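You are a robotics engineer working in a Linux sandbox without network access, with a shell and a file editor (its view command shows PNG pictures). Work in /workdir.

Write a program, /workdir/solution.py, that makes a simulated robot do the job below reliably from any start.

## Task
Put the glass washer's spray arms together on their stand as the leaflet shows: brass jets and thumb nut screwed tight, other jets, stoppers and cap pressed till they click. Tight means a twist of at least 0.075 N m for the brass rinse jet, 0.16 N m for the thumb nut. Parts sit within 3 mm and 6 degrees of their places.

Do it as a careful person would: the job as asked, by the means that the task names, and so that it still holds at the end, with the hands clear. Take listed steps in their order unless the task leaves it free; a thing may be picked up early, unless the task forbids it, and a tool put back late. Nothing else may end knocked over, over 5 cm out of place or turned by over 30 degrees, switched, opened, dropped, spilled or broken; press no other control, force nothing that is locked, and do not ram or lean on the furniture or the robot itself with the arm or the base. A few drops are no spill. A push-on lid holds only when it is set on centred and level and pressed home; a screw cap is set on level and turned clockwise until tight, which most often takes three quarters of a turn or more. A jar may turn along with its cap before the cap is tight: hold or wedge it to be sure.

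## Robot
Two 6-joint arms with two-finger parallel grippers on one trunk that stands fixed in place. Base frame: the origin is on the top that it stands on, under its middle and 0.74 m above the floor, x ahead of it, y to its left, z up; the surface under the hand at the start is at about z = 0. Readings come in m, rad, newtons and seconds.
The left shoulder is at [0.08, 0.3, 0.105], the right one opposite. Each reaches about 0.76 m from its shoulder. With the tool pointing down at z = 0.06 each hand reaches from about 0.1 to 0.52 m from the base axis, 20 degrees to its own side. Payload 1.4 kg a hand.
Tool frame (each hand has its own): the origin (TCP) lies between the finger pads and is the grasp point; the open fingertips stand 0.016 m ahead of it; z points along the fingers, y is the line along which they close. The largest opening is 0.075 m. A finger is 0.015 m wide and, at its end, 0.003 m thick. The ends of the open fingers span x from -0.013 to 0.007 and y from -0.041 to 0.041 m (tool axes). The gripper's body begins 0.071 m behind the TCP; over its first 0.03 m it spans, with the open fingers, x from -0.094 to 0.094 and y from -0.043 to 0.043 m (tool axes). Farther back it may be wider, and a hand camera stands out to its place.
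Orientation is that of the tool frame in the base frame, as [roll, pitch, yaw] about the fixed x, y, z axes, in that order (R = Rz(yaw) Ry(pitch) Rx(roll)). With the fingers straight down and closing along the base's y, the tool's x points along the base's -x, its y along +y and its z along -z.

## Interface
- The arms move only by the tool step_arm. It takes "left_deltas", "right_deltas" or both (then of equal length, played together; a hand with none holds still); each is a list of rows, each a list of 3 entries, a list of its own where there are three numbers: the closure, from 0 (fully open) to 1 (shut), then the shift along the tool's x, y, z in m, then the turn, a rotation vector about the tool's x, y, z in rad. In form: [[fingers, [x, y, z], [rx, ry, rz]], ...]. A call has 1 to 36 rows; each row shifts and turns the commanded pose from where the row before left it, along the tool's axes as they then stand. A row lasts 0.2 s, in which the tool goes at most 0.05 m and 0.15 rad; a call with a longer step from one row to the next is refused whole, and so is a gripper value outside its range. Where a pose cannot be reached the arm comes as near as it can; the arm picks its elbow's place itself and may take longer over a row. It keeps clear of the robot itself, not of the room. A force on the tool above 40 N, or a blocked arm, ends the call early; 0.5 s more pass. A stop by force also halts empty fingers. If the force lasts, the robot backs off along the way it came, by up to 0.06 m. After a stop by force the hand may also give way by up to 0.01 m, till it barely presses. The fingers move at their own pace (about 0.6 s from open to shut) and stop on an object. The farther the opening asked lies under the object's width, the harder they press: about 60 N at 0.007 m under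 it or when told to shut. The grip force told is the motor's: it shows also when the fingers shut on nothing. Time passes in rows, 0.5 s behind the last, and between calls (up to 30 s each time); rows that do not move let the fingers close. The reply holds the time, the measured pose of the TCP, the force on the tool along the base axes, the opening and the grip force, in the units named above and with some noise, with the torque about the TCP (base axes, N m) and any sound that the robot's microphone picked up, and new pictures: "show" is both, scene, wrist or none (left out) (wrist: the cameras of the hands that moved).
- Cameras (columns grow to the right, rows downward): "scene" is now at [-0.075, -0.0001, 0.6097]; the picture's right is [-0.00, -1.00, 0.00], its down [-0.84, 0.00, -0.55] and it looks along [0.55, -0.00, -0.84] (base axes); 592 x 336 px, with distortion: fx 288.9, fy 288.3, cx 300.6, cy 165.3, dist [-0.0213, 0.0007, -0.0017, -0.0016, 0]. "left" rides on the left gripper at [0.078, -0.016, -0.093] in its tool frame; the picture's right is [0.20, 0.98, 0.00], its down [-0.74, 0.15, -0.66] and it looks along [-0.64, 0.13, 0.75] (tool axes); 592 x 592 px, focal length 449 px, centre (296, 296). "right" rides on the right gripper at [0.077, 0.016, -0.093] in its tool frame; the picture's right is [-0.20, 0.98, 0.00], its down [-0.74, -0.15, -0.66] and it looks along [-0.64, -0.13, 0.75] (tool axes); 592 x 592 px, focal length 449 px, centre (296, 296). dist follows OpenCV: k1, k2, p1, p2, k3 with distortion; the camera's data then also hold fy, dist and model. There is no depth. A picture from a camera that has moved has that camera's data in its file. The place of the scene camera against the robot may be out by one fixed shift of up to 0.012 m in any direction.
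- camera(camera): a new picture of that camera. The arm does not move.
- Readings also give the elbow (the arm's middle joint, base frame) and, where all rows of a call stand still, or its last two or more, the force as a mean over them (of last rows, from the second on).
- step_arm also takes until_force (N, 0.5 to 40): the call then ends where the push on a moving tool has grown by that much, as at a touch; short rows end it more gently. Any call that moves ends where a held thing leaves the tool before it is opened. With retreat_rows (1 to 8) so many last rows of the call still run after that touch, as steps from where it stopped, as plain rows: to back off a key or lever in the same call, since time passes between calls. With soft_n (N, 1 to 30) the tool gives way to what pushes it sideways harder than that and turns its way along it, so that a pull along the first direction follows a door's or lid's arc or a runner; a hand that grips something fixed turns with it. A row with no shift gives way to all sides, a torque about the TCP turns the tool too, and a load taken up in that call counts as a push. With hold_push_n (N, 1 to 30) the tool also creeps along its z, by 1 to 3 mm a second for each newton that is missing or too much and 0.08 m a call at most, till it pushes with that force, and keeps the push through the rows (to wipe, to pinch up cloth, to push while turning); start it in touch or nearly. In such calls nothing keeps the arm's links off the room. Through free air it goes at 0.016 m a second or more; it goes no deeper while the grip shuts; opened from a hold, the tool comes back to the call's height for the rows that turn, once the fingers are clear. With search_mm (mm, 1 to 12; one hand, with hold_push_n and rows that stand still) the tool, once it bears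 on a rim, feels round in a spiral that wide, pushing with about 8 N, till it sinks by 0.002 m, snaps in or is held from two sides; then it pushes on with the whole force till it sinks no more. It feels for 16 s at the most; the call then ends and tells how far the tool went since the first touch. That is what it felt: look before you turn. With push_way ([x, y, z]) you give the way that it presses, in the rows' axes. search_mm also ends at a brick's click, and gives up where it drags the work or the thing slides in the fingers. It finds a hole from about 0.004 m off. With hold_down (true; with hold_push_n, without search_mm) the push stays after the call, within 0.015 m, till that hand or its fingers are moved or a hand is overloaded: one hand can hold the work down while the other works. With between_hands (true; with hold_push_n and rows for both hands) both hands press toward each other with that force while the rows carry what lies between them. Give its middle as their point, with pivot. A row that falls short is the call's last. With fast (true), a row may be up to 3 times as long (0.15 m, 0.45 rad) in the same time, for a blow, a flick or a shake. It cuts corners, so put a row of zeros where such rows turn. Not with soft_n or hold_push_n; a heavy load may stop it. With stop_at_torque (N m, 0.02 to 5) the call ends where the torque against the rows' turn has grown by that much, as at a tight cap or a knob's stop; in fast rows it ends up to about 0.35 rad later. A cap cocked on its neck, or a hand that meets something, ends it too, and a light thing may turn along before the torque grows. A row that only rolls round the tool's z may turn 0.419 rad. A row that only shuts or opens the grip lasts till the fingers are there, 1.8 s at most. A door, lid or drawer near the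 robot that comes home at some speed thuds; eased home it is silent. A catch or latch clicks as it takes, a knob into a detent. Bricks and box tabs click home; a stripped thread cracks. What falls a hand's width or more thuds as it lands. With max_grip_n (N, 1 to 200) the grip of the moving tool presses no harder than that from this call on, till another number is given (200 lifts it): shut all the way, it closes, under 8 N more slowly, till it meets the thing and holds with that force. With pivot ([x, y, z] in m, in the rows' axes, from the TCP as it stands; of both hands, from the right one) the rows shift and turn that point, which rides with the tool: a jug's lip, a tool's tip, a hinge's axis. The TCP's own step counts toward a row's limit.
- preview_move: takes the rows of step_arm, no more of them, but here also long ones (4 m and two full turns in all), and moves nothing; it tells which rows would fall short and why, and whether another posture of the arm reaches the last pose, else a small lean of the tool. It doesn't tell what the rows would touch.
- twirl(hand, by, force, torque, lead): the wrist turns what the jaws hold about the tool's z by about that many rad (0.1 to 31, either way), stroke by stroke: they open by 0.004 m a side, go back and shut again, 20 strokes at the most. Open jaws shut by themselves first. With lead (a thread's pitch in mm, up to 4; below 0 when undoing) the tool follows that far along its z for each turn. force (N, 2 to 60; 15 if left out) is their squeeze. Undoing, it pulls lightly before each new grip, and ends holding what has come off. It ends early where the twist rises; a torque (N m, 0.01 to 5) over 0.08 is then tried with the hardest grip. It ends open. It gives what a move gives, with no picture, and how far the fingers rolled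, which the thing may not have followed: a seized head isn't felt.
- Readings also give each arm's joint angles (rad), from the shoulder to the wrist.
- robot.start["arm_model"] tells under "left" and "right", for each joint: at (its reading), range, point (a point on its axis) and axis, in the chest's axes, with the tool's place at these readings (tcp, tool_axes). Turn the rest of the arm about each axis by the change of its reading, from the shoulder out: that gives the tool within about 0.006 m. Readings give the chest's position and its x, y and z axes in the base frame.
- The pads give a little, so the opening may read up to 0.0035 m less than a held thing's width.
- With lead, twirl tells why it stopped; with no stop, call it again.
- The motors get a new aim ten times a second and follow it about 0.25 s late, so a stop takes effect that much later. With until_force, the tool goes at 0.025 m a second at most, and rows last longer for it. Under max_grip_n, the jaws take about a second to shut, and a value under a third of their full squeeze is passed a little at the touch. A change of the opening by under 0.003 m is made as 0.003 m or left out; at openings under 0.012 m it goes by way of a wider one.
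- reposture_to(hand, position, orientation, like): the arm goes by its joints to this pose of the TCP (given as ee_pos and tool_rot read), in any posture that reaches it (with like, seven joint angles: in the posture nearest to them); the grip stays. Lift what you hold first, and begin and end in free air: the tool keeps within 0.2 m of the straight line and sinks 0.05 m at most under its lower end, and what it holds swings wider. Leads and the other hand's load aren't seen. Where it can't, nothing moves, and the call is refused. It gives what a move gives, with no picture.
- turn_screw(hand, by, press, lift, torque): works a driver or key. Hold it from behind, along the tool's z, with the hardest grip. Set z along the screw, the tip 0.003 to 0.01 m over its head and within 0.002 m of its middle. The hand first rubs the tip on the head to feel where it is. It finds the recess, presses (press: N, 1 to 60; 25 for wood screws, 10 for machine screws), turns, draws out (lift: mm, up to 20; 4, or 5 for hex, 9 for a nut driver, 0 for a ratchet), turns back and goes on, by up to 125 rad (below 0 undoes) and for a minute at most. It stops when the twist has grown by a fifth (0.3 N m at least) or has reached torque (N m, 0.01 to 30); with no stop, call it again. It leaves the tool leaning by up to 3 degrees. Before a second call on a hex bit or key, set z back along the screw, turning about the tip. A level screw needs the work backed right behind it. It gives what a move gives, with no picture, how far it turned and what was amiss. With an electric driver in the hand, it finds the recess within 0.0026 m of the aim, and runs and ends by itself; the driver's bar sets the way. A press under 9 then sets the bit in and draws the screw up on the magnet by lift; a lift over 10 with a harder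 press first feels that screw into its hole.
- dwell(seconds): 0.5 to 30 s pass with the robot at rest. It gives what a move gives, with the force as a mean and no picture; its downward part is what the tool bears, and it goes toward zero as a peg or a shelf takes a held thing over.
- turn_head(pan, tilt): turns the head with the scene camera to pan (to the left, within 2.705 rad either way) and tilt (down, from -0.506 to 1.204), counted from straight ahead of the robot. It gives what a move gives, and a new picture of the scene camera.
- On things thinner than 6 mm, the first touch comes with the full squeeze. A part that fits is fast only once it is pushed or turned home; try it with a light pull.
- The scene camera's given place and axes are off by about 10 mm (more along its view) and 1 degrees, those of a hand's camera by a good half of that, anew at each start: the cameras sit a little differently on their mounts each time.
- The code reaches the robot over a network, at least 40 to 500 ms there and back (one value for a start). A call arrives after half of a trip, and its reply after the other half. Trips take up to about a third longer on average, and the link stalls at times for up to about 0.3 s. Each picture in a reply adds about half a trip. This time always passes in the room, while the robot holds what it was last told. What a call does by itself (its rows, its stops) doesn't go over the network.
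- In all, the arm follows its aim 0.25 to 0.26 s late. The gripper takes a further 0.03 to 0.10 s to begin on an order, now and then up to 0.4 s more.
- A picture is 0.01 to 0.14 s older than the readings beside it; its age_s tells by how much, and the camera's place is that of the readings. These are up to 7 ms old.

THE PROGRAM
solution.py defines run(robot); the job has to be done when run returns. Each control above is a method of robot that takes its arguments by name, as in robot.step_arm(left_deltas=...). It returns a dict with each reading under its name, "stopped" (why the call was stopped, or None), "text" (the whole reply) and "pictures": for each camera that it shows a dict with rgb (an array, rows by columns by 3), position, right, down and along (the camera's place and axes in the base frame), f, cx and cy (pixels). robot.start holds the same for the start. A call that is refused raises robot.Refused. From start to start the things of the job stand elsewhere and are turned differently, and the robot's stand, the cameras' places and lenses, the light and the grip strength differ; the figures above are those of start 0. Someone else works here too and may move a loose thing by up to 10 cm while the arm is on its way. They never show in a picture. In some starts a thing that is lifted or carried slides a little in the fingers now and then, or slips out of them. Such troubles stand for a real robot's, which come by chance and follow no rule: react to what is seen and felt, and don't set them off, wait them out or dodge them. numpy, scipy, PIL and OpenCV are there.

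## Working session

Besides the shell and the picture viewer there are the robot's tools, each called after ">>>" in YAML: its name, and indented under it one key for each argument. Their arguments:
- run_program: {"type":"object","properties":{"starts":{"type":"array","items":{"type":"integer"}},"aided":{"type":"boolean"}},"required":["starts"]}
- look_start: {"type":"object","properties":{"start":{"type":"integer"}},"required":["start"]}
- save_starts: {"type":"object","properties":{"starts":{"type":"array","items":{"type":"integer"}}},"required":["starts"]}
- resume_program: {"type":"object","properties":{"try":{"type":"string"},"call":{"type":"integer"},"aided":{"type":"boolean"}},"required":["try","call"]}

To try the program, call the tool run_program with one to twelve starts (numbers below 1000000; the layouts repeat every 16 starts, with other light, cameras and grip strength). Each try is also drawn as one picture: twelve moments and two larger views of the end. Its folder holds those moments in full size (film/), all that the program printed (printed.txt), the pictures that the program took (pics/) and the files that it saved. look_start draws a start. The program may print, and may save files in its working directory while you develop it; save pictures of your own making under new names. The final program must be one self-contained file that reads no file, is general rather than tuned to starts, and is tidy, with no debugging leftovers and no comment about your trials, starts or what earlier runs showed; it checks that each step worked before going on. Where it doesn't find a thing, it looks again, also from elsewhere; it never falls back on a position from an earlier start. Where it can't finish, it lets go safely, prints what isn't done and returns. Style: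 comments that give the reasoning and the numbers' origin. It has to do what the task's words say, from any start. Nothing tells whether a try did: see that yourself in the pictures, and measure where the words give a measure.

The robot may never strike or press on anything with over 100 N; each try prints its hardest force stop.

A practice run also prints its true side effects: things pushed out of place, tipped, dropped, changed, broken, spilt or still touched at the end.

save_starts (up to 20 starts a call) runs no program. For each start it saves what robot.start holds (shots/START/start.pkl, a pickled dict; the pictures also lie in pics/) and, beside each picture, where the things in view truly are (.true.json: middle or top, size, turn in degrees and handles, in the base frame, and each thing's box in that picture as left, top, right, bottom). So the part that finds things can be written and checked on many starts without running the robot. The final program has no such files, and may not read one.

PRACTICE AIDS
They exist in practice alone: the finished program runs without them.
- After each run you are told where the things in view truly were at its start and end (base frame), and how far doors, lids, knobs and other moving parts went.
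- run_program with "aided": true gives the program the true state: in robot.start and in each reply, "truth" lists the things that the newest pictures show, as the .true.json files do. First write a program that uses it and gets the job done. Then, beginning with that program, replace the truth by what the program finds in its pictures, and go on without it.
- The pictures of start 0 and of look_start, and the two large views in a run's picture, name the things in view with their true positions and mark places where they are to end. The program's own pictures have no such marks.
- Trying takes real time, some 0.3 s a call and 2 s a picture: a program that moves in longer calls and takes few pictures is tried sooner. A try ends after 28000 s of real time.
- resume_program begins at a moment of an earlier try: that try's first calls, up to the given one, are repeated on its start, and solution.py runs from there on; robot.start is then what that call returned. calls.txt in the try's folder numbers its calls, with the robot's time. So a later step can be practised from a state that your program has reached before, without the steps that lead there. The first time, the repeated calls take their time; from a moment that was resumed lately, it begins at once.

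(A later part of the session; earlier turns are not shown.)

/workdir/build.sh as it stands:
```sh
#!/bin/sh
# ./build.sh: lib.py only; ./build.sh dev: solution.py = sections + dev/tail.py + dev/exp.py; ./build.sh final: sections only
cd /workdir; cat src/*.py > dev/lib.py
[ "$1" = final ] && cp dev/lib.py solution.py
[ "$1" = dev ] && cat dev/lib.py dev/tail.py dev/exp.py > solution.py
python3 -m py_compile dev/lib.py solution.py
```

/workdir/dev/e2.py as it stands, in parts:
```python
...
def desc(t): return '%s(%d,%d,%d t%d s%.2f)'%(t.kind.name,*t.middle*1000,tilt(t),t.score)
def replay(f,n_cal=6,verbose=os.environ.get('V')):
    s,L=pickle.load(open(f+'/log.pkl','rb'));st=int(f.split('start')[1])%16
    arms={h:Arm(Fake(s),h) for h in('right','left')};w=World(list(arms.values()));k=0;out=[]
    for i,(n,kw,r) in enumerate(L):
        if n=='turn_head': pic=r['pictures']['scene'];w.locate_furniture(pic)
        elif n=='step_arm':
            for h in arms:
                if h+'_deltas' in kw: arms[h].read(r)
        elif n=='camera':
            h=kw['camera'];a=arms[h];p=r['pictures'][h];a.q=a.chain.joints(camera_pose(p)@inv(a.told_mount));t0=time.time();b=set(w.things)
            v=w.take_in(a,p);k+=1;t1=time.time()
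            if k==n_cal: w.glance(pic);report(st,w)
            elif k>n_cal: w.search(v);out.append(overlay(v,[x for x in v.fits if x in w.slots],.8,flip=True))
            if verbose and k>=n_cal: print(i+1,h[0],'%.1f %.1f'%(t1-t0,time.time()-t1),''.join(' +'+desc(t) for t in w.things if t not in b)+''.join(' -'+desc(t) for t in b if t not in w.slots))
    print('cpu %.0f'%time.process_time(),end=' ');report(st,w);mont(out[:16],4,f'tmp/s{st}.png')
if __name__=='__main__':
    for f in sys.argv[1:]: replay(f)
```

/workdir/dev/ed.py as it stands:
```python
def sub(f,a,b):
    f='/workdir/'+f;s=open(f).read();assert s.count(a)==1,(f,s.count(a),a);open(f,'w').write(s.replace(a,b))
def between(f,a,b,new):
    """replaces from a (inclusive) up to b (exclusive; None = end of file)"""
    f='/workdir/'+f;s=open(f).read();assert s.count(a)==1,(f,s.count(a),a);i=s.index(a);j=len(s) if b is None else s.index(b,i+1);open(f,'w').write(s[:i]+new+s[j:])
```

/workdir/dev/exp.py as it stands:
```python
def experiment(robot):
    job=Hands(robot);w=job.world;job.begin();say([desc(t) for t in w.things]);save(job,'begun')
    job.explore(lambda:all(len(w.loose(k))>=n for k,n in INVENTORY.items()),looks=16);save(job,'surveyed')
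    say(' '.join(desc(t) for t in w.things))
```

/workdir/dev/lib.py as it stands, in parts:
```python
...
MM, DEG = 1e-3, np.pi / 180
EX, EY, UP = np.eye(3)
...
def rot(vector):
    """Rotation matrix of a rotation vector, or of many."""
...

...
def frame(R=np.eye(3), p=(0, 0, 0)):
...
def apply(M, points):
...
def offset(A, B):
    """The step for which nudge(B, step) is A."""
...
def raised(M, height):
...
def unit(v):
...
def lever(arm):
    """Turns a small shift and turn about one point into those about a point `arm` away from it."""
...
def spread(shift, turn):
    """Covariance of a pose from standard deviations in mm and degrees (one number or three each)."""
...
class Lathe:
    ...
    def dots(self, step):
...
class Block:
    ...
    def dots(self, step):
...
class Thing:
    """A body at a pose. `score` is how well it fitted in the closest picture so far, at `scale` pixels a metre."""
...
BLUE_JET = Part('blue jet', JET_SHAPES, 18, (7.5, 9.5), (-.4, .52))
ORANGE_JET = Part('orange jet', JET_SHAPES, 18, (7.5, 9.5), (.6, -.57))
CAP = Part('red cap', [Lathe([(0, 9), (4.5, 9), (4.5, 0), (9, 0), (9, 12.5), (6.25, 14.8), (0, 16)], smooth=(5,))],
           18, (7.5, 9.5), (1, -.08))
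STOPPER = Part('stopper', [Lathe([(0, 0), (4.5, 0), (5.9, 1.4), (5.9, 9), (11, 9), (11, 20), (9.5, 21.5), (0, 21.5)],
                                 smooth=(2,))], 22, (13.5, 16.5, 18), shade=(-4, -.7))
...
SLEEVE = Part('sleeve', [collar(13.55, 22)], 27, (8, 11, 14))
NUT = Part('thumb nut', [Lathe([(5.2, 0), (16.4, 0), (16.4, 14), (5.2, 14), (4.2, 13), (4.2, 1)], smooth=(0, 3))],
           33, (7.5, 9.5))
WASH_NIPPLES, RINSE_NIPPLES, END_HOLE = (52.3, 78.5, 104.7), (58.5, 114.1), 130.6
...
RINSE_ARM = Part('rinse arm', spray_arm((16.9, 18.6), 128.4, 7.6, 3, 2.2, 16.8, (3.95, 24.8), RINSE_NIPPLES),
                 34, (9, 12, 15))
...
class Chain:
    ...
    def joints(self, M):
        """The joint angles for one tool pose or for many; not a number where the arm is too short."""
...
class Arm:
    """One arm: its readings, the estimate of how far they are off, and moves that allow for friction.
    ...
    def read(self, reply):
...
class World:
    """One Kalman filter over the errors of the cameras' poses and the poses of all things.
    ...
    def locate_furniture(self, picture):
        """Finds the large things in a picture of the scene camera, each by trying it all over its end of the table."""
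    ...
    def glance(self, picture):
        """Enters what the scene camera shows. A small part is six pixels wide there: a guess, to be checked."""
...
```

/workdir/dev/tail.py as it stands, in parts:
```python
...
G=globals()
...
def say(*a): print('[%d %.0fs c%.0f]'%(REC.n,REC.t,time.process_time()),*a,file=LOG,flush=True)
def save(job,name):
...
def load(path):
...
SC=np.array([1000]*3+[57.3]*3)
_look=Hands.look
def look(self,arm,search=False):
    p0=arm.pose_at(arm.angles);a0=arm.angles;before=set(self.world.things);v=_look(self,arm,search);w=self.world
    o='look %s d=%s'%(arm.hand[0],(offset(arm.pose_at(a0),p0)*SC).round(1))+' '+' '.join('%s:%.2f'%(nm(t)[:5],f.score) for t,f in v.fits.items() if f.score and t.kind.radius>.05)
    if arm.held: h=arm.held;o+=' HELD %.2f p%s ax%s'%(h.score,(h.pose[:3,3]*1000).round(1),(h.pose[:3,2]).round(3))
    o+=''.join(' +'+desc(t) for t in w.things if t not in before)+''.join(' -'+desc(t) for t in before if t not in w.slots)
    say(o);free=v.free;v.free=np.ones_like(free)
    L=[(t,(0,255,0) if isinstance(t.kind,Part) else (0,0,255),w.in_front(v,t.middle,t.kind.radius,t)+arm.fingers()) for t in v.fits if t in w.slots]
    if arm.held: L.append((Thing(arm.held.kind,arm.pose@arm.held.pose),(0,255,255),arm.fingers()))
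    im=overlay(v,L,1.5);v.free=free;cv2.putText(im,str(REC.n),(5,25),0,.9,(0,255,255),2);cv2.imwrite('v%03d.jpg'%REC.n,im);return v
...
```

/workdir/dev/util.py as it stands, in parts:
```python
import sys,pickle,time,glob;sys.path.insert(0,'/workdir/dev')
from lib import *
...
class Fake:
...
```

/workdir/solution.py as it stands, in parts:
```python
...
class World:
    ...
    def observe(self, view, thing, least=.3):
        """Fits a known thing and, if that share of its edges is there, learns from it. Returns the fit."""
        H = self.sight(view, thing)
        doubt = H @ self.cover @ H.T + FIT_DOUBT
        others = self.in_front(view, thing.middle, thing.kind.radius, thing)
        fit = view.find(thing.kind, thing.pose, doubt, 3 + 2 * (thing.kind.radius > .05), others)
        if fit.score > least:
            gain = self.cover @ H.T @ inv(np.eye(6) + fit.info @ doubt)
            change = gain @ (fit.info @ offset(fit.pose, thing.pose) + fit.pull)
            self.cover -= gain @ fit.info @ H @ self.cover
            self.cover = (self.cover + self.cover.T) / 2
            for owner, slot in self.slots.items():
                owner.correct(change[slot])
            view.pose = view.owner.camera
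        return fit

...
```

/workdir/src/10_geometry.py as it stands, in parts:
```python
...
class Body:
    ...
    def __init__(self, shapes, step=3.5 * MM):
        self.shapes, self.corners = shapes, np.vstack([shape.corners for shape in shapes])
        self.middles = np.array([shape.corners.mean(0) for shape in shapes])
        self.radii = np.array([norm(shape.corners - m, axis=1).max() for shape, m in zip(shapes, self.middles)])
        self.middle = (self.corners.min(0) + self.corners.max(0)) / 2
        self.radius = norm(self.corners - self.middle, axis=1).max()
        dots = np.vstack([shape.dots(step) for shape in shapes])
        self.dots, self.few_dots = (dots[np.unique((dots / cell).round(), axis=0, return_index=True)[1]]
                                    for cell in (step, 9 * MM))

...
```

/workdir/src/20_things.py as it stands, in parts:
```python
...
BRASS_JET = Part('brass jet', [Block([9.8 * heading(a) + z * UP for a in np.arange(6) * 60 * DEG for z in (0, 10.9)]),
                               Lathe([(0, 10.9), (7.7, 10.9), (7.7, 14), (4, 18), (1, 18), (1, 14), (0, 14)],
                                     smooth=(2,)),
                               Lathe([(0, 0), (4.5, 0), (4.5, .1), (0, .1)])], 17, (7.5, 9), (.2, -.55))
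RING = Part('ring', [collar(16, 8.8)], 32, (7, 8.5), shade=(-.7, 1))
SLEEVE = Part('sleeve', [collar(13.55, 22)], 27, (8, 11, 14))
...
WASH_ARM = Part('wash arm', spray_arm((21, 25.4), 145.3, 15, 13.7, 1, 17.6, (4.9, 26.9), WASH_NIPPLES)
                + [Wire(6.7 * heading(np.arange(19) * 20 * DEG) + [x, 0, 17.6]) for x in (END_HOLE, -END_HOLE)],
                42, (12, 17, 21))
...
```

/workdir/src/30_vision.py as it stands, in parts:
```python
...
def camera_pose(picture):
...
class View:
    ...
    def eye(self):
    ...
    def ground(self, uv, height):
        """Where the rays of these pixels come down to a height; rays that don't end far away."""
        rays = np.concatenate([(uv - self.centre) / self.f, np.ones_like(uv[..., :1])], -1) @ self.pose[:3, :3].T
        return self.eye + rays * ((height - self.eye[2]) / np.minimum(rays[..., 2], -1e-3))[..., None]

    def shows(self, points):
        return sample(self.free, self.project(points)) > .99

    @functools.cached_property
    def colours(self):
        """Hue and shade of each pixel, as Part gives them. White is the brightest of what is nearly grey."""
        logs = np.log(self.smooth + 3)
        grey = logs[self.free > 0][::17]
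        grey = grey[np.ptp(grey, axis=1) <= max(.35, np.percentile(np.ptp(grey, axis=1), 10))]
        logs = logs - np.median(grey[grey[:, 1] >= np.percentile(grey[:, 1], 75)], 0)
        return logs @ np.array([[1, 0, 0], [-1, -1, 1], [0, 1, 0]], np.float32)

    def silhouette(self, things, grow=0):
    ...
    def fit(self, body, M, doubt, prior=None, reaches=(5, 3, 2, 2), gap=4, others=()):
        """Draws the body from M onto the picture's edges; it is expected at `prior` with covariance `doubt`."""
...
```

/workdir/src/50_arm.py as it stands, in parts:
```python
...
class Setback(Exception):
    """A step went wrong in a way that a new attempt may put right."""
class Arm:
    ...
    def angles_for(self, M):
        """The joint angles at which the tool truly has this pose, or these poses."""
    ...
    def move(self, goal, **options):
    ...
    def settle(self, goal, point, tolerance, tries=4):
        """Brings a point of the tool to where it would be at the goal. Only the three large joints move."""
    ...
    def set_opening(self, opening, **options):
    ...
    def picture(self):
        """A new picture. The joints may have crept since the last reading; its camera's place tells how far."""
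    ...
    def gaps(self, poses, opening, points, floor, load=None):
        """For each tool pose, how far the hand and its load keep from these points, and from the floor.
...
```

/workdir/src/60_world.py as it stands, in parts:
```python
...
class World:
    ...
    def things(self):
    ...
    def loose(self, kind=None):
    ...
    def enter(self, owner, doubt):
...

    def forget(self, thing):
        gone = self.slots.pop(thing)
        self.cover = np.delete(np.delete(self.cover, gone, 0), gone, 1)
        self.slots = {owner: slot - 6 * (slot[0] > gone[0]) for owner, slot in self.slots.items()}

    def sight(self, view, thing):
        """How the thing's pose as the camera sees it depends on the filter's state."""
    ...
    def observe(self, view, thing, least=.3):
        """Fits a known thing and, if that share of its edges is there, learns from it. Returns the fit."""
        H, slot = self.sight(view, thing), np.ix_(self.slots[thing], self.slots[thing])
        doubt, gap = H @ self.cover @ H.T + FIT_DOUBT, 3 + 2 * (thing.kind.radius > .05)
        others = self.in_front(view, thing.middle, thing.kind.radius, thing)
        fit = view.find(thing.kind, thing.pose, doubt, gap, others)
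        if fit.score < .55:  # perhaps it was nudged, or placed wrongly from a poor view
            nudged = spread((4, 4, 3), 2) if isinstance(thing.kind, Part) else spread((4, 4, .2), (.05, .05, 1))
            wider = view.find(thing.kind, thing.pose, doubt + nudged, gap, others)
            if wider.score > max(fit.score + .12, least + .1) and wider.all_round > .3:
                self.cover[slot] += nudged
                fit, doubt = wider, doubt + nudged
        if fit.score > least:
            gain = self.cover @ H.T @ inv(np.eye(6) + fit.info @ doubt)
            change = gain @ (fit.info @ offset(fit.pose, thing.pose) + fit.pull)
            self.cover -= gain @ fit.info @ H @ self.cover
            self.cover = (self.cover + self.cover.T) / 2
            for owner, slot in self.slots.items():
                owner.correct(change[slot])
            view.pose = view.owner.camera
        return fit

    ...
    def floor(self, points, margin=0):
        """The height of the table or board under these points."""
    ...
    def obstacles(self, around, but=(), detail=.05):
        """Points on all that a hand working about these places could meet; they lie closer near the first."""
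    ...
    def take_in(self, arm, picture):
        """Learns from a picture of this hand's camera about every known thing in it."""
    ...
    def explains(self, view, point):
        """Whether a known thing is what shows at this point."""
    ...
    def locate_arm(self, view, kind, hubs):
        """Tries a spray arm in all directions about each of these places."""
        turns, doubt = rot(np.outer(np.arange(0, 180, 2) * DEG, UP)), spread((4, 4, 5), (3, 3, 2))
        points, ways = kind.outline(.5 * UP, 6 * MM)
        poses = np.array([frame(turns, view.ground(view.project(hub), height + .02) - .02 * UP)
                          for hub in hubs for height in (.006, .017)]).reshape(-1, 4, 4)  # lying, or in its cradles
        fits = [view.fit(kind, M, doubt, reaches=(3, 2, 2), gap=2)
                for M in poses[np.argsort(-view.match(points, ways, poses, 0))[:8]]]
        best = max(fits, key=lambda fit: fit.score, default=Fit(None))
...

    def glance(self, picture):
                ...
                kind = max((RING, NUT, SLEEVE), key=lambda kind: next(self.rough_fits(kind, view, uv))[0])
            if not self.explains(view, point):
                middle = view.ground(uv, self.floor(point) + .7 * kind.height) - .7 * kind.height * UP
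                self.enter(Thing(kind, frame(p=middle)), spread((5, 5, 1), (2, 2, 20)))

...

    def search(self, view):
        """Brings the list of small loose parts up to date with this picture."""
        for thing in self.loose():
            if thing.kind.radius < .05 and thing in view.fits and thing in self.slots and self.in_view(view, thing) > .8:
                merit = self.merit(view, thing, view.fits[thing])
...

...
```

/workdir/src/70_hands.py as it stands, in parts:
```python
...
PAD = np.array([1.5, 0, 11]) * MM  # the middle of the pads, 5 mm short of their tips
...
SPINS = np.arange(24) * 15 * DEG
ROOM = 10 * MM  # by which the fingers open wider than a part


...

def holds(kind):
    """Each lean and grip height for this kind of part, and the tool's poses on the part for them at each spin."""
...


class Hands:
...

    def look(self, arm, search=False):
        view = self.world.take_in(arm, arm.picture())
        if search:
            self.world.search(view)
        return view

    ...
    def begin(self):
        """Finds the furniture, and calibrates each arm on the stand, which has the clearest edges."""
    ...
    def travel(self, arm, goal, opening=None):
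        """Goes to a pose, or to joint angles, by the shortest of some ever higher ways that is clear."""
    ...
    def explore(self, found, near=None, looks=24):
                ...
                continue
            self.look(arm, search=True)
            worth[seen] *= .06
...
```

```bash
cd /workdir && cat > /tmp/p.py <<'E'
import sys;sys.path.insert(0,'/workdir/dev')
from ed import *
W='src/60_world.py';V='src/30_vision.py';H='src/70_hands.py';A='src/50_arm.py'
sub(W,'''    def forget(self''','''    def attach(self, thing, host, doubt):
        """Enters a thing that sits on another, and so shares what isn't known about that one's pose."""
        self.enter(thing, doubt)
        share = np.eye(len(self.cover))
        share[np.ix_(self.slots[thing], self.slots[host])] = lever(thing.pose[:3, 3] - host.pose[:3, 3])
        self.cover = share @ self.cover @ share.T
        thing.host = host
        self.built.append(thing)
        return thing

    def loosen(self, thing, doubt):
        """Allows for a move of a thing, together with all that sits on it."""
        share, moved = np.zeros((len(self.cover), 6)), [thing]
        for other in self.built:
            moved += [other] * (other.host in moved)
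        for other in moved:
            share[self.slots[other]] = lever(other.pose[:3, 3] - thing.pose[:3, 3])
        self.cover += share @ doubt @ share.T

    def forget(self''')
sub(W,'''        gone = self.slots.pop(thing)
''','''        gone, self.built = self.slots.pop(thing), [other for other in self.built if other is not thing]
''')
sub(W,'''        H, slot = self.sight(view, thing), np.ix_(self.slots[thing], self.slots[thing])
''','''        H = self.sight(view, thing)
''')
sub(W,'''        if fit.score < .55:  # perhaps''','''        if fit.score < .55 and thing not in self.built:  # perhaps''')
sub(W,'self.cover[slot] += nudged','self.loosen(thing, nudged)')
sub(W,'spread((4, 4, 5), (3, 3, 2))','spread((4, 4, 8), (3, 3, 2))')
sub(W,'''    def search(self, view):
        """Brings the list of small loose parts up to date with this picture."""
        for thing in self.loose():
            if thing.kind.radius < .05 and thing in view.fits''','''    def search(self, view, near, within):
        """Brings the list of small loose parts about a place up to date with this picture."""
        for thing in self.loose():
            if thing.kind.radius < .05 and norm(thing.middle - near) < within and thing in view.fits''')
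sub(W,'''            if not self.explains(view, point):
                thing, doubt = self.identify''','''            if norm(point - near) < within and not self.explains(view, point):
                thing, doubt = self.identify''')
sub(H,'''    def look(self, arm, search=False):
        view = self.world.take_in(arm, arm.picture())
        if search:
            self.world.search(view)
''','''    def look(self, arm, near=None, within=.06):
        """Takes in a picture of this hand's camera, and searches it for parts about a place."""
        view = self.world.take_in(arm, arm.picture())
        if near is not None:
            self.world.search(view, near, within)
''')
sub(H,'self.look(arm, search=True)','self.look(arm, arm.pose[:3, 3], 1)')
sub('dev/tail.py','def look(self,arm,search=False):','def look(self,arm,*a,**k):')
sub('dev/tail.py','_look(self,arm,search)','_look(self,arm,*a,**k)')
sub('dev/e2.py','w.search(v)','w.search(v,v.eye,1)')
sub('src/20_things.py',"32, (7, 8.5),","32, (7, 8.5, 10),")
open('/workdir/src/75_plan.py','w').write('''

# ---------------------------------------------------------------- choosing how to hold a part

REGRASP = 3  # what setting a part down and taking it anew costs, in the units of strain()


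class Seat:
    """A place for a kind of part, in the axes of the thing that takes it, and how it is put there.

    The part first meets its host `depth` above the seat. Heights are in mm.
    """

    def __init__(self, kind, how, host, at, depth, R=np.eye(3)):
        self.kind, self.how, self.host, self.depth = kind, how, host, depth * MM
        self.place = frame(R, np.array(at) * MM)

    @property
    def pose(self):
        return self.host.pose @ self.place


class Planner:
    """Weighs all holds on a part by how well they suit both where it lies and where it is to go."""

    def __init__(self, world):
        self.world = world

    def strain(self, arm, poses, opening, rises, points, own=None):
        """What it costs to have the tool at each of these heights above each pose; infinite where it can't be.

        Joints near their stops, a leaning tool and little room round the hand all add to it.
        """
        shape, poses = poses.shape[:-2], poses.reshape(-1, 4, 4)
        cost = np.full((len(rises), len(poses)), np.inf)
        alive = np.flatnonzero((poses[:, 2, 2] < -.45) & (np.abs(poses[:, 2, 1]) < .6))
        for row, rise in zip(cost, rises):
            if len(alive):
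                slack = arm.chain.slack(arm.angles_for(raised(poses[alive], rise)))
                alive, slack = alive[slack > .04], slack[slack > .04]
            if len(alive):
                gap, height = arm.gaps(raised(poses[alive], rise), opening, points, self.world.floor)
                if own is not None:  # the part itself is meant to be no farther than ROOM / 2 from the pads
                    gap = np.minimum(gap, 1.5 * arm.gaps(raised(poses[alive], rise), opening, own, self.world.floor)[0])
                row[alive] = (np.maximum(0, 1 - slack / .25) ** 2 * 2 + (1 + poses[alive, 2, 2]) * 2
                              + np.maximum(0, 1 - gap / (7 * MM)) ** 2 * 4 + np.maximum(0, 1 - height / (4 * MM)) ** 2 * 2)
                row[alive[(gap < -2 * MM) | (height < .3 * MM)]] = np.inf
                alive = alive[np.isfinite(row[alive])]
        return np.maximum.accumulate(cost).reshape((len(rises),) + shape)

    def taking(self, arm, thing):
        """The cost of each hold on a part where it lies."""
        kind = thing.kind
        points = self.world.obstacles(thing.middle, [thing])
        own = apply(thing.pose, kind.few_dots)
        cost = self.strain(arm, thing.pose @ holds(kind)[2], kind.width + ROOM, (.035, .012, 0), points, own)[-1]
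        return cost + (kind is BRASS_JET) * np.abs(np.sin(3 * SPINS))

    def putting(self, arm, seat, poses):
        """The cost of each of these tool poses for a part on its seat, and how far above it the hand must let go."""
        rises = np.r_[seat.depth + HOVER, np.linspace(max(0, seat.depth - 33 * MM), 0, int(seat.depth / .012) + 1)]
        points = self.world.obstacles(seat.pose[:3, 3])
        cost = self.strain(arm, poses, seat.kind.width + .7 * ROOM, rises, points)[1:]
        cost = cost + ((rises[1:] / (30 * MM)) ** 2).reshape((-1,) + (1,) * (cost.ndim - 1))
        return cost.min(0), rises[1:][cost.argmin(0)]

    def finishing(self, arm, seat):
        """The cost of putting a part on its seat from each hold. A round part may be turned on the way."""
        leans, _, poses = holds(seat.kind)
        cost = self.putting(arm, seat, seat.pose @ poses)[0]
        cost = cost + (leans[:, None] / DEG / {'slip': 60, 'rest': 90, 'press': 22, 'screw': 6}[seat.how]) ** 2
        if seat.kind.radius > .05:
            return np.minimum(cost, np.roll(cost, len(SPINS) // 2, 1))
        return np.broadcast_to(cost.min(1, keepdims=True), cost.shape)

    def free_spot(self, kind):
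        """A bare place on the table that both arms reach well."""
        spots = np.mgrid[.16:.3:.01, -.26:.12:.01, :1].reshape(3, -1).T
        room = cKDTree(self.world.obstacles(spots, detail=0)[:, :2]).query(spots[:, :2])[0]
        room[self.world.floor(spots, .03) > 0] = 0
        return spots[np.argmax(np.minimum(room, .09) - .1 * norm(spots - [.22, 0, 0], axis=1))]

    def rests(self, kind):
        """The seats on a free spot: upright, then lying in several directions."""
        table, spot = Thing(None, np.eye(4)), self.free_spot(kind) / MM
        lying = [rot(yaw * UP) @ rot(np.pi / 2 * EY) for yaw in SPINS[::3]] * (kind.radius < .05)
        return [Seat(kind, 'rest', table, spot - R @ kind.middle * [1, 1, 0] / MM - (kind.corners @ R[2]).min() / MM * UP, 0, R)
                for R in [np.eye(3)] + lying]

    def choose(self, things, seat):
        """The best part, arm and hold, and where to put the part next: its seat, or a rest on the way there."""
        arms = self.world.arms
        take = np.array([[self.taking(arm, thing) + 2 * (thing.score < .45) for arm in arms] for thing in things])
        goals, after = [seat], [np.array([self.finishing(arm, seat) for arm in arms])]
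        for rest in self.rests(seat.kind):
            least = (take[:, None] + np.array(after)).min()
            if least < take.min() + after[0].min() + REGRASP * min(len(goals), 2):
                break
            there = np.array([self.finishing(arm, rest) for arm in arms])
            goals.append(rest)
            after.append(there + REGRASP + (there + np.min(after[:2], 0)).min())
        total = take[:, None] + np.array(after)
        if not np.isfinite(total.min()):
            raise Setback(f'no hold on a {seat.kind.name} will do')
        which, goal, arm, _, _ = np.unravel_index(total.argmin(), total.shape)
        return things[which], arms[arm], after[goal][arm], goals[goal]
''')
sub(H,'''ROOM = 10 * MM  # by which the fingers open wider than a part
''','''ROOM = 12 * MM  # by which the fingers open wider than a part
HOVER = 12 * MM  # from this far above its host a held part doesn't hide it from the camera
''')
sub(H,'''def holds(kind):''','''@functools.cache
def holds(kind):''')
open('/workdir/src/80_job.py','w').write('''

# ---------------------------------------------------------------- the job

class Job(Hands):
    def __init__(self, robot):
        super().__init__(robot)
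        self.planner = Planner(self.world)

    def reach(self, arm, goal, point, tolerance):
        """A short straight move, made good until a point of the tool is where it should be."""
        arm.move(goal, still=1)
        return arm.settle(goal, point, np.array(tolerance) * MM)

    def grasp_for(self, arm, thing, after):
        """The best tool pose on a part, given what each hold costs later. The present attitude is a little preferred."""
        poses = thing.pose @ holds(thing.kind)[2]
        cost = self.planner.taking(arm, thing) + after + .4 * norm(offset(poses, arm.pose)[..., 3:], axis=-1)
        if not np.isfinite(cost.min()):
            raise Setback(f'no hold on the {thing.kind.name} will do')
        return holds(thing.kind)[2][np.unravel_index(cost.argmin(), cost.shape)]

    def look_at(self, arm, thing):
        """The part as it turns out to lie in a new picture."""
        view = self.look(arm, thing.middle)
        found = [other for other in self.world.loose(thing.kind) if norm(other.middle - thing.middle) < .02]
        if not found:
            raise Setback(f'no {thing.kind.name} lies there')
        found = min(found, key=lambda other: norm(other.middle - thing.middle))
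        if found is not thing and found.pose[:3, 2] @ thing.pose[:3, 2] < .95:
            raise Setback(f'the {thing.kind.name} lies otherwise')
        return found

    def pick(self, arm, thing, after):
        kind, world = thing.kind, self.world
        hold = self.grasp_for(arm, thing, after)
        heights = np.arange(.06, .03, -.005)
        poses = raised(thing.pose @ hold, heights)
        self.travel(arm, poses[np.argmax(arm.chain.slack(arm.angles_for(poses)) > .04)], .075)
        thing = self.look_at(arm, thing)
        hold = self.grasp_for(arm, thing, after)
        clear = thing.dots[norm(thing.dots - thing.middle, axis=1) < .03, 2].max() + 12 * MM
        near = raised(thing.pose @ hold, clear - apply(thing.pose @ hold, PAD)[2])
        self.travel(arm, near, kind.width + ROOM)
        arm.settle(near, PAD, 2 * MM)
        thing = self.look_at(arm, thing)
        hold = self.grasp_for(arm, thing, after)
        goal = thing.pose @ hold
        self.reach(arm, raised(goal, clear - apply(goal, PAD)[2] - 3 * MM), PAD, 1.5)
        self.reach(arm, raised(goal, 1.5 * MM), PAD, (1.5, 1.5, 2.5))
        arm.settle(goal, PAD, 1.2 * MM)
        say('at grasp', (offset(arm.pose, goal) * SC).round(1), arm.force)
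        arm.set_opening(0)
        say('width', arm.width, arm.reply[arm.hand + '_grip_force'])
        if not -4.5 * MM < arm.width - kind.width < 3 * MM:
            raise Setback(f'the fingers missed the {kind.name}')
        # The pads centre the part and turn its axis square to them.
        held = inv(arm.pose) @ thing.pose
        square = rot(np.cross(held[:3, 2], unit(held[:3, 2] * [1, 0, 1]))) @ held[:3, :3]
        arm.held = Thing(kind, frame(square, apply(held, kind.grips[0] * UP) * [1, 0, 1] - kind.grips[0] * square[:, 2]))
        arm.held.doubt = spread((1, .15, 1), (.7, 3, 1 if kind.radius > .05 else 8))
        world.forget(thing)
        arm.move(raised(arm.pose, .03))

    def aim(self, arm, seat, turn, rise):
        """The tool pose that has the held part this far above its seat, turned so about its axis."""
        return seat.pose @ frame(rot(np.multiply.outer(turn, UP)), np.multiply.outer(rise, UP)) @ inv(arm.held.pose)

    def line_up(self, arm, seat):
        """Brings the held part over its seat. Returns its turn there and the height at which to let go."""
        turns = np.array([0, np.pi]) if seat.kind.radius > .05 else np.arange(48) * 7.5 * DEG
        self.look(arm)
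        cost, rises = self.planner.putting(arm, seat, self.aim(arm, seat, turns, 0))
        say('put cost', cost.min(), rises[cost.argmin()])
        if not np.isfinite(cost.min()):
            raise Setback('this hold will not do')
        turn, point = turns[cost.argmin()], arm.held.pose[:3, 3]
        self.travel(arm, self.aim(arm, seat, turn, seat.depth + HOVER))
        for k in range(4):
            self.look(arm)
            goal = self.aim(arm, seat, turn, seat.depth + HOVER)
            miss = offset(goal @ arm.held.pose, arm.pose @ arm.held.pose)
            say('miss', (miss * SC).round(1))
            if k and norm(miss[:2]) < 1.5 * MM and norm(miss[3:5]) < 1.5 * DEG:
                break
            self.reach(arm, goal, arm.held.pose[:3, 3], (.6, .6, 2))
        ok = self.reach(arm, self.aim(arm, seat, turn, seat.depth + 2.5 * MM), arm.held.pose[:3, 3], (.4, .4, 1.2))
        say('lined', ok, (offset(self.aim(arm, seat, turn, seat.depth), arm.pose) * SC).round(1), arm.force)
        return turn, rises[cost.argmin()]

    def let_go(self, arm, seat, turn, rise=.03):
        thing, arm.held = Thing(seat.kind, seat.pose @ frame(rot(turn * UP))), None
        arm.set_opening(seat.kind.width + .7 * ROOM)
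        self.world.loosen(self.world.stand, spread((1.5, 1.5, 0), (0, 0, .5)))
        return self.world.attach(thing, seat.host, spread((.3, .3, 1), (.4, .4, .6)))

    def slip_on(self, arm, seat):
        turn, rise = self.line_up(arm, seat)
        top = arm.pose
        arm.move(self.aim(arm, seat, turn, rise + MM), pace=.008, still=2)
        say('down', (offset(self.aim(arm, seat, turn, rise), arm.pose) * SC).round(1), arm.force)
        thing = self.let_go(arm, seat, turn)
        arm.move(raised(arm.pose, .025))
        self.look(arm)
        say('placed', (offset(thing.pose, seat.pose) * SC).round(1))
        arm.move(raised(top, .006))
        self.look(arm)
        say('placed', (offset(thing.pose, seat.pose) * SC).round(1))
        return thing

    def fetch(self, seat):
        for _ in range(4):
            try:
                thing, arm, after, goal = self.planner.choose(self.world.loose(seat.kind), seat)
                say('plan', desc(thing), arm.hand, goal.how)
                self.pick(arm, thing, after)
                return arm
            except Setback as trouble:
                say('setback', trouble)
''')
open('/workdir/dev/exp.py','w').write('''def experiment(robot):
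    job=Job(robot);w=job.world;job.begin();say(' '.join(desc(t) for t in w.things));save(job,'begun')
    seat=Seat(RING,'slip',w.stand,(0,0,26.4),121.6);arm=job.fetch(seat);save(job,'picked');job.slip_on(arm,seat);save(job,'ring')
    seat=Seat(WASH_ARM,'slip',w.stand,(0,0,35.3),112.7);arm=job.fetch(seat);save(job,'picked');job.slip_on(arm,seat);save(job,'wash')
''')
E
python3 /tmp/p.py; ./build.sh dev; cat dev/fake.py
```

```text
# kinematic stand-in for the robot, to catch plain errors before a real run
import sys,os,pickle;os.makedirs('/workdir/tmp/fk',exist_ok=True);os.chdir('/workdir/tmp/fk');src=open('/workdir/solution.py').read();exec(compile(src,'solution.py','exec'))
class R:
    class Refused(Exception): pass
    def __init__(s,st):
        s.start=pickle.load(open(f'/workdir/shots/{st}/start.pkl','rb'));s.r=dict(s.start);s.r.pop('pictures')
    def step_arm(s,**k):
        for h in('left','right'):
            for c,p,w in k.get(h+'_deltas',[]):
                assert norm(p)<=.05 and norm(w)<=.15,(p,w)
                M=frame(Rotation.from_euler('xyz',s.r[h+'_tool_rot']).as_matrix(),s.r[h+'_ee_pos'])@frame(rot(w),p)
                s.r[h+'_ee_pos']=M[:3,3];s.r[h+'_tool_rot']=Rotation.from_matrix(M[:3,:3]).as_euler('xyz');s.r[h+'_width']=.075*(1-c);s.r['time']+=.2
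        s.r['time']+=.5;return dict(s.r)
    def camera(s,camera): return {'pictures':s.start['pictures']}
    def turn_head(s,**k): return {'pictures':s.start['pictures']}
run(R(int(sys.argv[1])));print(open('log.txt').read()[-2500:])
```

```bash
cd /workdir && cat > dev/e4.py <<'E'
from e2 import *
def world_of(f,n_cal=6):
    s,L=pickle.load(open(f+'/log.pkl','rb'))
    arms={h:Arm(Fake(s),h) for h in('right','left')};w=World(list(arms.values()));k=0
    for i,(n,kw,r) in enumerate(L):
        if n=='turn_head': pic=r['pictures']['scene'];w.locate_furniture(pic)
        elif n=='step_arm':
            for h in arms:
                if h+'_deltas' in kw: arms[h].read(r)
        elif n=='camera':
            h=kw['camera'];a=arms[h];p=r['pictures'][h];a.q=a.chain.joints(camera_pose(p)@inv(a.told_mount));w.take_in(a,p);k+=1
            if k==n_cal: w.glance(pic);return w
def show(P,seat,things=None):
    t0=time.time();things=things or P.world.loose(seat.kind)
    try: thing,arm,after,goal=P.choose(things,seat)
    except Exception as e: print(seat.kind.name,'FAIL',e);return
    c=P.taking(arm,thing)+after;g,s=np.unravel_index(c.argmin(),c.shape);le,gr,G=holds(seat.kind)
    pc,ri=P.putting(arm,goal,goal.pose@G[g])
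    print(desc(thing),arm.hand,goal.how,'lean %d grip %.1f spin %d cost %.2f after %.2f rise %d'%(le[g]/DEG,gr[g]/MM,s*15,c.min(),after[g,s],ri[pc.argmin()]*1000),'%.1fs'%(time.time()-t0))
if __name__=='__main__':
    w=world_of(sys.argv[1]);P=Planner(w);S=w.stand
    def do(seat):
        show(P,seat);return w.attach(Thing(seat.kind,seat.pose),seat.host,spread(.3,.3))
    sp=lambda k,z,how='slip',R=np.eye(3): do(Seat(k,how,S,(0,0,z),148-z,R))
    sp(RING,26.4);wa=sp(WASH_ARM,35.3)
    for x,k in zip(WASH_NIPPLES,(BLUE_JET,BLUE_JET,ORANGE_JET)):
        for e in 1,-1: do(Seat(k,'press',wa,(e*x,0,17.9),9))
    for e in 1,-1: do(Seat(STOPPER,'press',wa,(e*END_HOLE,0,8.6),9))
    sp(SLEEVE,61);sp(RING,84);ra=sp(RINSE_ARM,93.5,R=rot(np.pi/2*UP))
    for x in RINSE_NIPPLES:
        for e in 1,-1: do(Seat(BRASS_JET,'screw',ra,(e*x,0,16.8),8))
    sp(RING,113);sp(NUT,122.5,'screw');sp(CAP,139,'press')
E
OMP_NUM_THREADS=1 python3 dev/e4.py runs/011_start0
```

```text
ring FAIL can't multiply sequence by non-int of type 'numpy.bool'
wash arm FAIL can't multiply sequence by non-int of type 'numpy.bool'
blue jet FAIL can't multiply sequence by non-int of type 'numpy.bool'
blue jet FAIL can't multiply sequence by non-int of type 'numpy.bool'
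blue jet FAIL can't multiply sequence by non-int of type 'numpy.bool'
blue jet FAIL can't multiply sequence by non-int of type 'numpy.bool'
orange jet FAIL can't multiply sequence by non-int of type 'numpy.bool'
orange jet FAIL can't multiply sequence by non-int of type 'numpy.bool'
stopper FAIL can't multiply sequence by non-int of type 'numpy.bool'
stopper FAIL can't multiply sequence by non-int of type 'numpy.bool'
sleeve FAIL can't multiply sequence by non-int of type 'numpy.bool'
ring FAIL can't multiply sequence by non-int of type 'numpy.bool'
rinse arm FAIL can't multiply sequence by non-int of type 'numpy.bool'
brass jet FAIL can't multiply sequence by non-int of type 'numpy.bool'
brass jet FAIL can't multiply sequence by non-int of type 'numpy.bool'
brass jet FAIL can't multiply sequence by non-int of type 'numpy.bool'
brass jet FAIL can't multiply sequence by non-int of type 'numpy.bool'
ring FAIL can't multiply sequence by non-int of type 'numpy.bool'
thumb nut FAIL can't multiply sequence by non-int of type 'numpy.bool'
red cap FAIL can't multiply sequence by non-int of type 'numpy.bool'
```

```bash
cd /workdir && python3 - <<'E'
import sys;sys.path.insert(0,'/workdir/dev')
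from ed import *
sub('src/10_geometry.py',"        self.radius = norm(self.corners - self.middle, axis=1).max()\n","        self.radius = norm(self.corners - self.middle, axis=1).max()\n        self.long = bool(self.radius > .05)\n")
import re,glob
for f in glob.glob('/workdir/src/*.py'):
    s=open(f).read();s=re.sub(r'\(((?:\w+\.)*kind)\.radius > \.05\)',r'\1.long',s);s=re.sub(r'((?:\w+\.)*kind)\.radius > \.05',r'\1.long',s);s=re.sub(r'((?:\w+\.)*kind)\.radius < \.05',r'not \1.long',s);open(f,'w').write(s)
E
grep -n "\.long" src/* | cut -c1-170; ./build.sh; OMP_NUM_THREADS=1 python3 dev/e4.py runs/011_start0
```

```text
src/10_geometry.py:198:        self.long = bool(self.radius > .05)
src/60_world.py:88:        doubt, gap = H @ self.cover @ H.T + FIT_DOUBT, 3 + 2 * thing.kind.long
src/60_world.py:174:            if shown[thing] > .1 and view.scale(thing.middle) > (600 if thing.kind.long else 1300):
src/60_world.py:175:                view.fits[thing] = self.observe(view, thing, .4 if thing.kind.long else .5)
src/60_world.py:185:            fit = view.find(held.kind, arm.pose @ held.pose, doubt, 3 + 2 * held.kind.long, arm.fingers())
src/60_world.py:290:        rough = [(*entry, kind) for kind in INVENTORY if not kind.long and norm(hue - kind.hue) < .45
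src/60_world.py:339:            if not thing.kind.long and norm(thing.middle - near) < within and thing in view.fits and thing in self.slots and self.in_view(view, thing)
src/75_plan.py:72:        if seat.kind.long:
src/75_plan.py:86:        lying = [rot(yaw * UP) @ rot(np.pi / 2 * EY) for yaw in SPINS[::3]] * (not kind.long)
src/80_job.py:61:        arm.held.doubt = spread((1, .15, 1), (.7, 3, 1 if kind.long else 8))
src/80_job.py:71:        turns = np.array([0, np.pi]) if seat.kind.long else np.arange(48) * 7.5 * DEG
ring(368,136,12 t0 s0.00) right slip lean -20 grip 10.0 spin 300 cost 0.64 after 0.41 rise 0 2.7s
wash arm(326,341,26 t0 s0.58) left slip lean 29 grip 21.0 spin 0 cost 1.26 after 0.98 rise 17 2.0s
blue jet(444,-368,16 t0 s0.00) right press lean 0 grip 9.5 spin 285 cost 0.40 after 0.40 rise 0 1.6s
blue jet(444,-368,16 t0 s0.00) right press lean 0 grip 9.5 spin 285 cost 0.40 after 0.40 rise 0 1.6s
blue jet(444,-368,16 t0 s0.00) right press lean 0 grip 9.5 spin 285 cost 0.40 after 0.40 rise 0 1.7s
blue jet(444,-368,16 t0 s0.00) right press lean 0 grip 9.5 spin 285 cost 0.40 after 0.40 rise 0 1.7s
orange jet(258,-445,16 t0 s0.00) right press lean 0 grip 9.5 spin 285 cost 0.40 after 0.40 rise 0 1.2s
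orange jet(258,-445,16 t0 s0.00) right press lean 0 grip 9.5 spin 285 cost 0.40 after 0.40 rise 0 1.3s
stopper(415,-422,18 t0 s0.00) right press lean 0 grip 18.0 spin 285 cost 0.73 after 0.73 rise 0 1.6s
stopper(415,-422,18 t0 s0.00) right press lean 0 grip 18.0 spin 285 cost 0.73 after 0.73 rise 0 1.5s
sleeve(448,264,18 t0 s0.00) left slip lean 29 grip 14.0 spin 285 cost 0.85 after 0.58 rise 7 2.7s
ring(368,136,12 t0 s0.00) right slip lean 20 grip 10.0 spin 75 cost 0.39 after 0.23 rise 0 3.1s
rinse arm(263,222,21 t1 s0.37) right slip lean 29 grip 15.0 spin 15 cost 0.81 after 0.52 rise 0 1.8s
brass jet(308,-407,16 t0 s0.00) right screw lean 0 grip 9.0 spin 0 cost 0.27 after 0.27 rise 0 1.6s
brass jet(308,-407,16 t0 s0.00) right screw lean 0 grip 9.0 spin 0 cost 0.86 after 0.86 rise 0 1.5s
brass jet(308,-407,16 t0 s0.00) right screw lean 0 grip 9.0 spin 0 cost 0.21 after 0.21 rise 0 1.7s
brass jet(308,-407,16 t0 s0.00) right screw lean 10 grip 9.0 spin 0 cost 3.50 after 3.38 rise 0 1.6s
ring(368,136,12 t0 s0.00) right slip lean 20 grip 10.0 spin 75 cost 0.46 after 0.30 rise 1 2.7s
thumb nut FAIL no hold on a thumb nut will do
red cap(373,-270,15 t0 s0.00) right press lean 10 grip 9.5 spin 285 cost 0.49 after 0.44 rise 0 1.0s
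```

```bash
cd /workdir && ./build.sh dev
```

```text
(no output)
```

>>> run_program:
  starts: [0,8]

```text
start 0: the program ran to its end; ended at 148 s after 84 calls; force stops 0; side effects: none; picture: runs/012_start0/film.png
truly, at the start (base frame, m): spray arm stand middle [0.325, -0.105, 0.074], turned -90.0 degrees; bearing ring middle [0.277, 0.379, 0.013], turned -76.0 degrees; bearing ring middle [0.333, 0.191, 0.013], turned 28.0 degrees; bearing ring middle [0.369, 0.134, 0.013], turned 164.0 degrees; spacer sleeve middle [0.447, 0.262, 0.019], turned -85.0 degrees; wash arm middle [0.325, 0.335, 0.032], turned 0.0 degrees; rinse arm middle [0.268, 0.22, 0.021], turned 103.0 degrees; drive jet middle [0.314, -0.539, 0.009], turned 84.0 degrees; wash jet middle [0.423, -0.502, 0.017], turned 110.0 degrees; wash jet middle [0.459, -0.37, 0.017], turned -27.0 degrees; wash jet middle [0.253, -0.375, 0.017], turned 70.0 degrees; wash jet middle [0.267, -0.321, 0.017], turned 116.0 degrees; drive jet middle [0.272, -0.451, 0.017], turned -96.0 degrees; end stopper middle [0.364, -0.47, 0.019], turned -178.0 degrees; end stopper middle [0.428, -0.424, 0.019], turned 156.0 degrees; brass rinse jet middle [0.269, -0.41, 0.017], turned -9.0 degrees
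truly, at the end (base frame, m): spray arm stand middle [0.325, -0.105, 0.074], turned -90.0 degrees; bearing ring middle [0.277, 0.379, 0.013], turned -76.0 degrees; bearing ring middle [0.333, 0.191, 0.013], turned 28.0 degrees; spacer sleeve middle [0.447, 0.262, 0.019], turned -85.0 degrees; wash arm middle [0.325, -0.104, 0.053], turned -90.0 degrees; rinse arm middle [0.268, 0.22, 0.021], turned 103.0 degrees; drive jet middle [0.314, -0.539, 0.009], turned 84.0 degrees; wash jet middle [0.423, -0.502, 0.017], turned 110.0 degrees; wash jet middle [0.459, -0.37, 0.017], turned -27.0 degrees; wash jet middle [0.253, -0.375, 0.017], turned 70.0 degrees; wash jet middle [0.267, -0.321, 0.017], turned 116.0 degrees; drive jet middle [0.272, -0.451, 0.017], turned -96.0 degrees; end stopper middle [0.364, -0.47, 0.019], turned -178.0 degrees; end stopper middle [0.428, -0.424, 0.019], turned 156.0 degrees; brass rinse jet middle [0.269, -0.41, 0.017], turned -9.0 degrees; brass rinse jet middle [0.303, -0.341, 0.017], turned -180.0 degrees

start 8: the program ran to its end; ended at 65 s after 21 calls; force stops 0; side effects: none; picture: runs/012_start8/film.png
truly, at the start (base frame, m): spray arm stand middle [0.34, -0.123, 0.074], turned 90.0 degrees; bearing ring middle [0.216, 0.222, 0.013], turned 75.0 degrees; bearing ring middle [0.315, 0.112, 0.013], turned 163.0 degrees; bearing ring middle [0.303, 0.162, 0.013], turned -98.0 degrees; spacer sleeve middle [0.406, 0.344, 0.016], turned 103.0 degrees; wash arm middle [0.325, 0.285, 0.032], turned 0.0 degrees; rinse arm middle [0.325, 0.195, 0.031], turned -90.0 degrees; drive jet middle [0.389, -0.352, 0.017], turned -61.0 degrees; wash jet middle [0.415, -0.534, 0.017], turned -44.0 degrees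; wash jet middle [0.201, -0.455, 0.017], turned -85.0 degrees; wash jet middle [0.333, -0.36, 0.017], turned -54.0 degrees; wash jet middle [0.273, -0.44, 0.017], turned 179.0 degrees; drive jet middle [0.27, -0.402, 0.017], turned 66.0 degrees; end stopper middle [0.128, -0.568, 0.011], turned -63.0 degrees; end stopper middle [0.196, -0.498, 0.019], turned -131.0 degrees; brass rinse jet middle [0.349, -0.414, 0.017], turned 3.0 degrees
truly, at the end (base frame, m): spray arm stand middle [0.248, -0.14, 0.074], turned 92.0 degrees; bearing ring middle [0.216, 0.222, 0.013], turned 75.0 degrees; bearing ring middle [0.303, 0.162, 0.013], turned -98.0 degrees; spacer sleeve middle [0.406, 0.344, 0.016], turned 103.0 degrees; wash arm middle [0.325, 0.285, 0.032], turned 0.0 degrees; rinse arm middle [0.325, 0.195, 0.031], turned -90.0 degrees; drive jet middle [0.389, -0.352, 0.017], turned -61.0 degrees; wash jet middle [0.415, -0.534, 0.017], turned -44.0 degrees; wash jet middle [0.201, -0.455, 0.017], turned -85.0 degrees; wash jet middle [0.333, -0.36, 0.017], turned -54.0 degrees; wash jet middle [0.273, -0.44, 0.017], turned 179.0 degrees; drive jet middle [0.27, -0.402, 0.017], turned 66.0 degrees; end stopper middle [0.128, -0.568, 0.011], turned -63.0 degrees; end stopper middle [0.196, -0.498, 0.019], turned -131.0 degrees; brass rinse jet middle [0.349, -0.414, 0.017], turned 3.0 degrees; brass rinse jet middle [0.281, -0.484, 0.017], turned -123.0 degrees
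Traceback (most recent call last):
  File "solution.py", line 1490, in line_up
    self.look(arm)
    ~~~~~~~~~^^^^^
  File "solution.py", line 1575, in look
    p0=arm.pose_at(arm.angles);a0=arm.angles;before=set(self.world.things);v=_look(self,arm,*a,**k);w=self.world
       ^^^^^^^^^^^
AttributeError: 'NoneType' object has no attribute 'pose_at'
```

```bash
cd /workdir; tail -n +8 runs/012_start0/log.txt | cut -c1-260; echo; tail -n +8 runs/012_start8/log.txt | cut -c1-300 | head -20
```

```text
[16 40s c19] plan ring(368,136,12 t0 s0.00) right slip
[18 51s c21] look r d=[ 2.5 -5.8 -1.5 -0.7  0.1 -0.6] ARM_B:0.72
[23 58s c23] look r d=[ 1.3  2.   1.6 -0.1 -0.1 -0. ] ARM_B:0.62
[32 71s c23] at grasp [ 0.1 -0.2 -0.1 -0.2  0.4 -0.1] [-6.1 -5.5 -0.5]
[33 72s c23] width 0.03 60.2
[35 74s c24] look r d=[ 0.  -0.3 -0.  -0.  -0.  -0. ] ARM_B:0.61 HELD 0.64 p[-1.5 -0.  22.3] ax[ 0.34 -0.03 -0.94]
[35 74s c24] put cost 0.298061833132393 0.0
[37 77s c25] look r d=[-4.6  1.6 -0.1  0.6  0.3 -0.1] STAND:0.63 HELD 0.58 p[-1.6 -0.1 22.5] ax[ 0.33 -0.02 -0.94]
[37 77s c25] miss [ 8.6 -2.4  6.4  0.1 -1.5  0.7]
[41 81s c25] look r d=[ 0.5 -0.   0.1  0.  -0.1 -0. ] STAND:0.56 HELD 0.57 p[-1.6 -0.1 22.4] ax[ 0.34 -0.02 -0.94]
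[41 81s c25] miss [-0.3  0.3  0.5  0.2 -0.  -0.2]
[43 84s c25] lined True [ 0.1  0.1 -1.9  0.2 -0.2  0.1] [-0.1  0.4  0.7]
[44 88s c25] down [ 0.3 -1.1 -4.3 -0.2 -0.2 -0. ] [-0.7  0.4  1.4]
[47 90s c26] look r d=[ 0.1 -0.5  0.1  0.   0.1  0. ] STAND:0.55
[47 90s c26] placed [  -0.   -0.    0.    0.    0. -105.]
[49 94s c26] look r d=[ 0.3  0.1  0.   0.1  0.1 -0.1] STAND:0.64
[49 94s c26] placed [  -0.    0.   -0.    0.   -0. -105.]
[49 94s c28] plan wash arm(326,340,27 t0 s0.58) left slip
[52 102s c30] look l d=[ 4.1  2.6  4.2 -0.2 -0.4  0.2] wash :0.75 ARM_B:0.77 rinse:0.59
[57 109s c32] look l d=[ 0.5 -0.2 -0.4 -0.1 -0.1 -0.1] wash :0.70 ARM_B:0.75 rinse:0.66
[62 117s c33] at grasp [ 0.  -0.5  0.6 -0.3  0.5  0.2] [-2.3 -1.3 -1.4]
[63 119s c33] width 0.041 59.7
[65 120s c34] look l d=[ 0.   0.1  0.1  0.1 -0.   0.1] rinse:0.61 ARM_B:0.75 HELD 0.65 p[12.4  0.  30.3] ax[-0.5   0.   -0.87]
[65 120s c34] put cost 0.7857536826572531 0.017711111111111115
[67 126s c35] look l d=[ 0.6  0.5 -0.7  0.1  0.1  0. ] JET_B:0.54 STAND:0.59 HELD 0.64 p[12.4  0.  30.3] ax[-0.5   0.   -0.87]
[67 126s c35] miss [ 2.3 -3.6  2.  -1.   0.7  0.4]
[73 132s c36] look l d=[-0.3 -0.3 -0.4  0.1  0.1 -0.1] JET_B:0.51 STAND:0.60 HELD 0.61 p[12.4  0.  30.3] ax[-0.5  -0.   -0.87]
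[73 132s c36] miss [ 0.7 -0.4 -0.4 -0.3 -0.1 -0.1]
[78 139s c36] lined False [ 2.2  0.1 -0.6 -0.2 -0.2  0.4] [ 3.4 -6.1  2.6]
[79 142s c36] down [-1.2 -0.2 -3.2 -0.2  0.1 -0.3] [ 2.  -0.7  0.4]
[82 145s c37] look l d=[-1.4  0.4 -1.  -0.1 -0.2 -0.2] wash :0.65 STAND:0.58 JET_B:0.52
[82 145s c37] placed [ -0.    0.1   1.7   0.    0.5 179.6]
[84 148s c37] look l d=[ 1.2 -0.4  0.8 -0.2 -0.1  0.2] JET_B:0.47 wash :0.66 STAND:0.61
[84 148s c37] placed [ -0.1   0.1   1.7  -0.    0.5 179.6]
[84 148s c37] end

[16 39s c20] plan ring(279,121,12 t0 s0.00) right slip
[18 50s c23] look r d=[  1.3 -11.1   3.8  -0.8   0.2  -0.5] ARM_B:0.46 rinse:0.23 +sleeve(336,119,23 t19 s0.49) -ring(264,169,12 t0 s0.00) -ring(279,121,12 t0 s0.00)
[18 50s c23] setback no ring lies there
[18 50s c25] plan ring(175,229,12 t0 s0.00) right slip
[19 58s c25]   >> right hand out of reach, approached as far as the arm can row 19 (row 19: the arm would meet the other arm; short by 0.009 m and 0.122 rad)
[19 58s c25] setback right hand out of reach, approached as far as the arm can
[19 58s c27] plan ring(175,229,12 t0 s0.00) right slip
[20 61s c27]   >> right hand out of reach, approached as far as the arm can row 1 (row 1: the arm would meet the other arm; short by 0.003 m and 0.07 rad)
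[20 61s c27] setback right hand out of reach, approached as far as the arm can
[20 61s c29] plan ring(175,229,12 t0 s0.00) right slip
[21 65s c30]   >> right hand out of reach, approached as far as the arm can row 1 (row 1: the arm would meet the other arm; short by 0.003 m and 0.07 rad)
[21 65s c30] setback right hand out of reach, approached as far as the arm can
Traceback (most recent call last):
  File "solution.py", line 1587, in run
    try: experiment(REC)
         ~~~~~~~~~~^^^^^
  File "solution.py", line 1593, in experiment
    seat=Seat(RING,'slip',w.stand,(0,0,26.4),121.6);arm=job.fetch(seat);save(job,'picked');job.slip_on(arm,seat);save(job,'ring')
                                                                                           ~~~~~~~~~~~^^^^^^^^^^
  File "solution.py", line 1516, in slip_on
```

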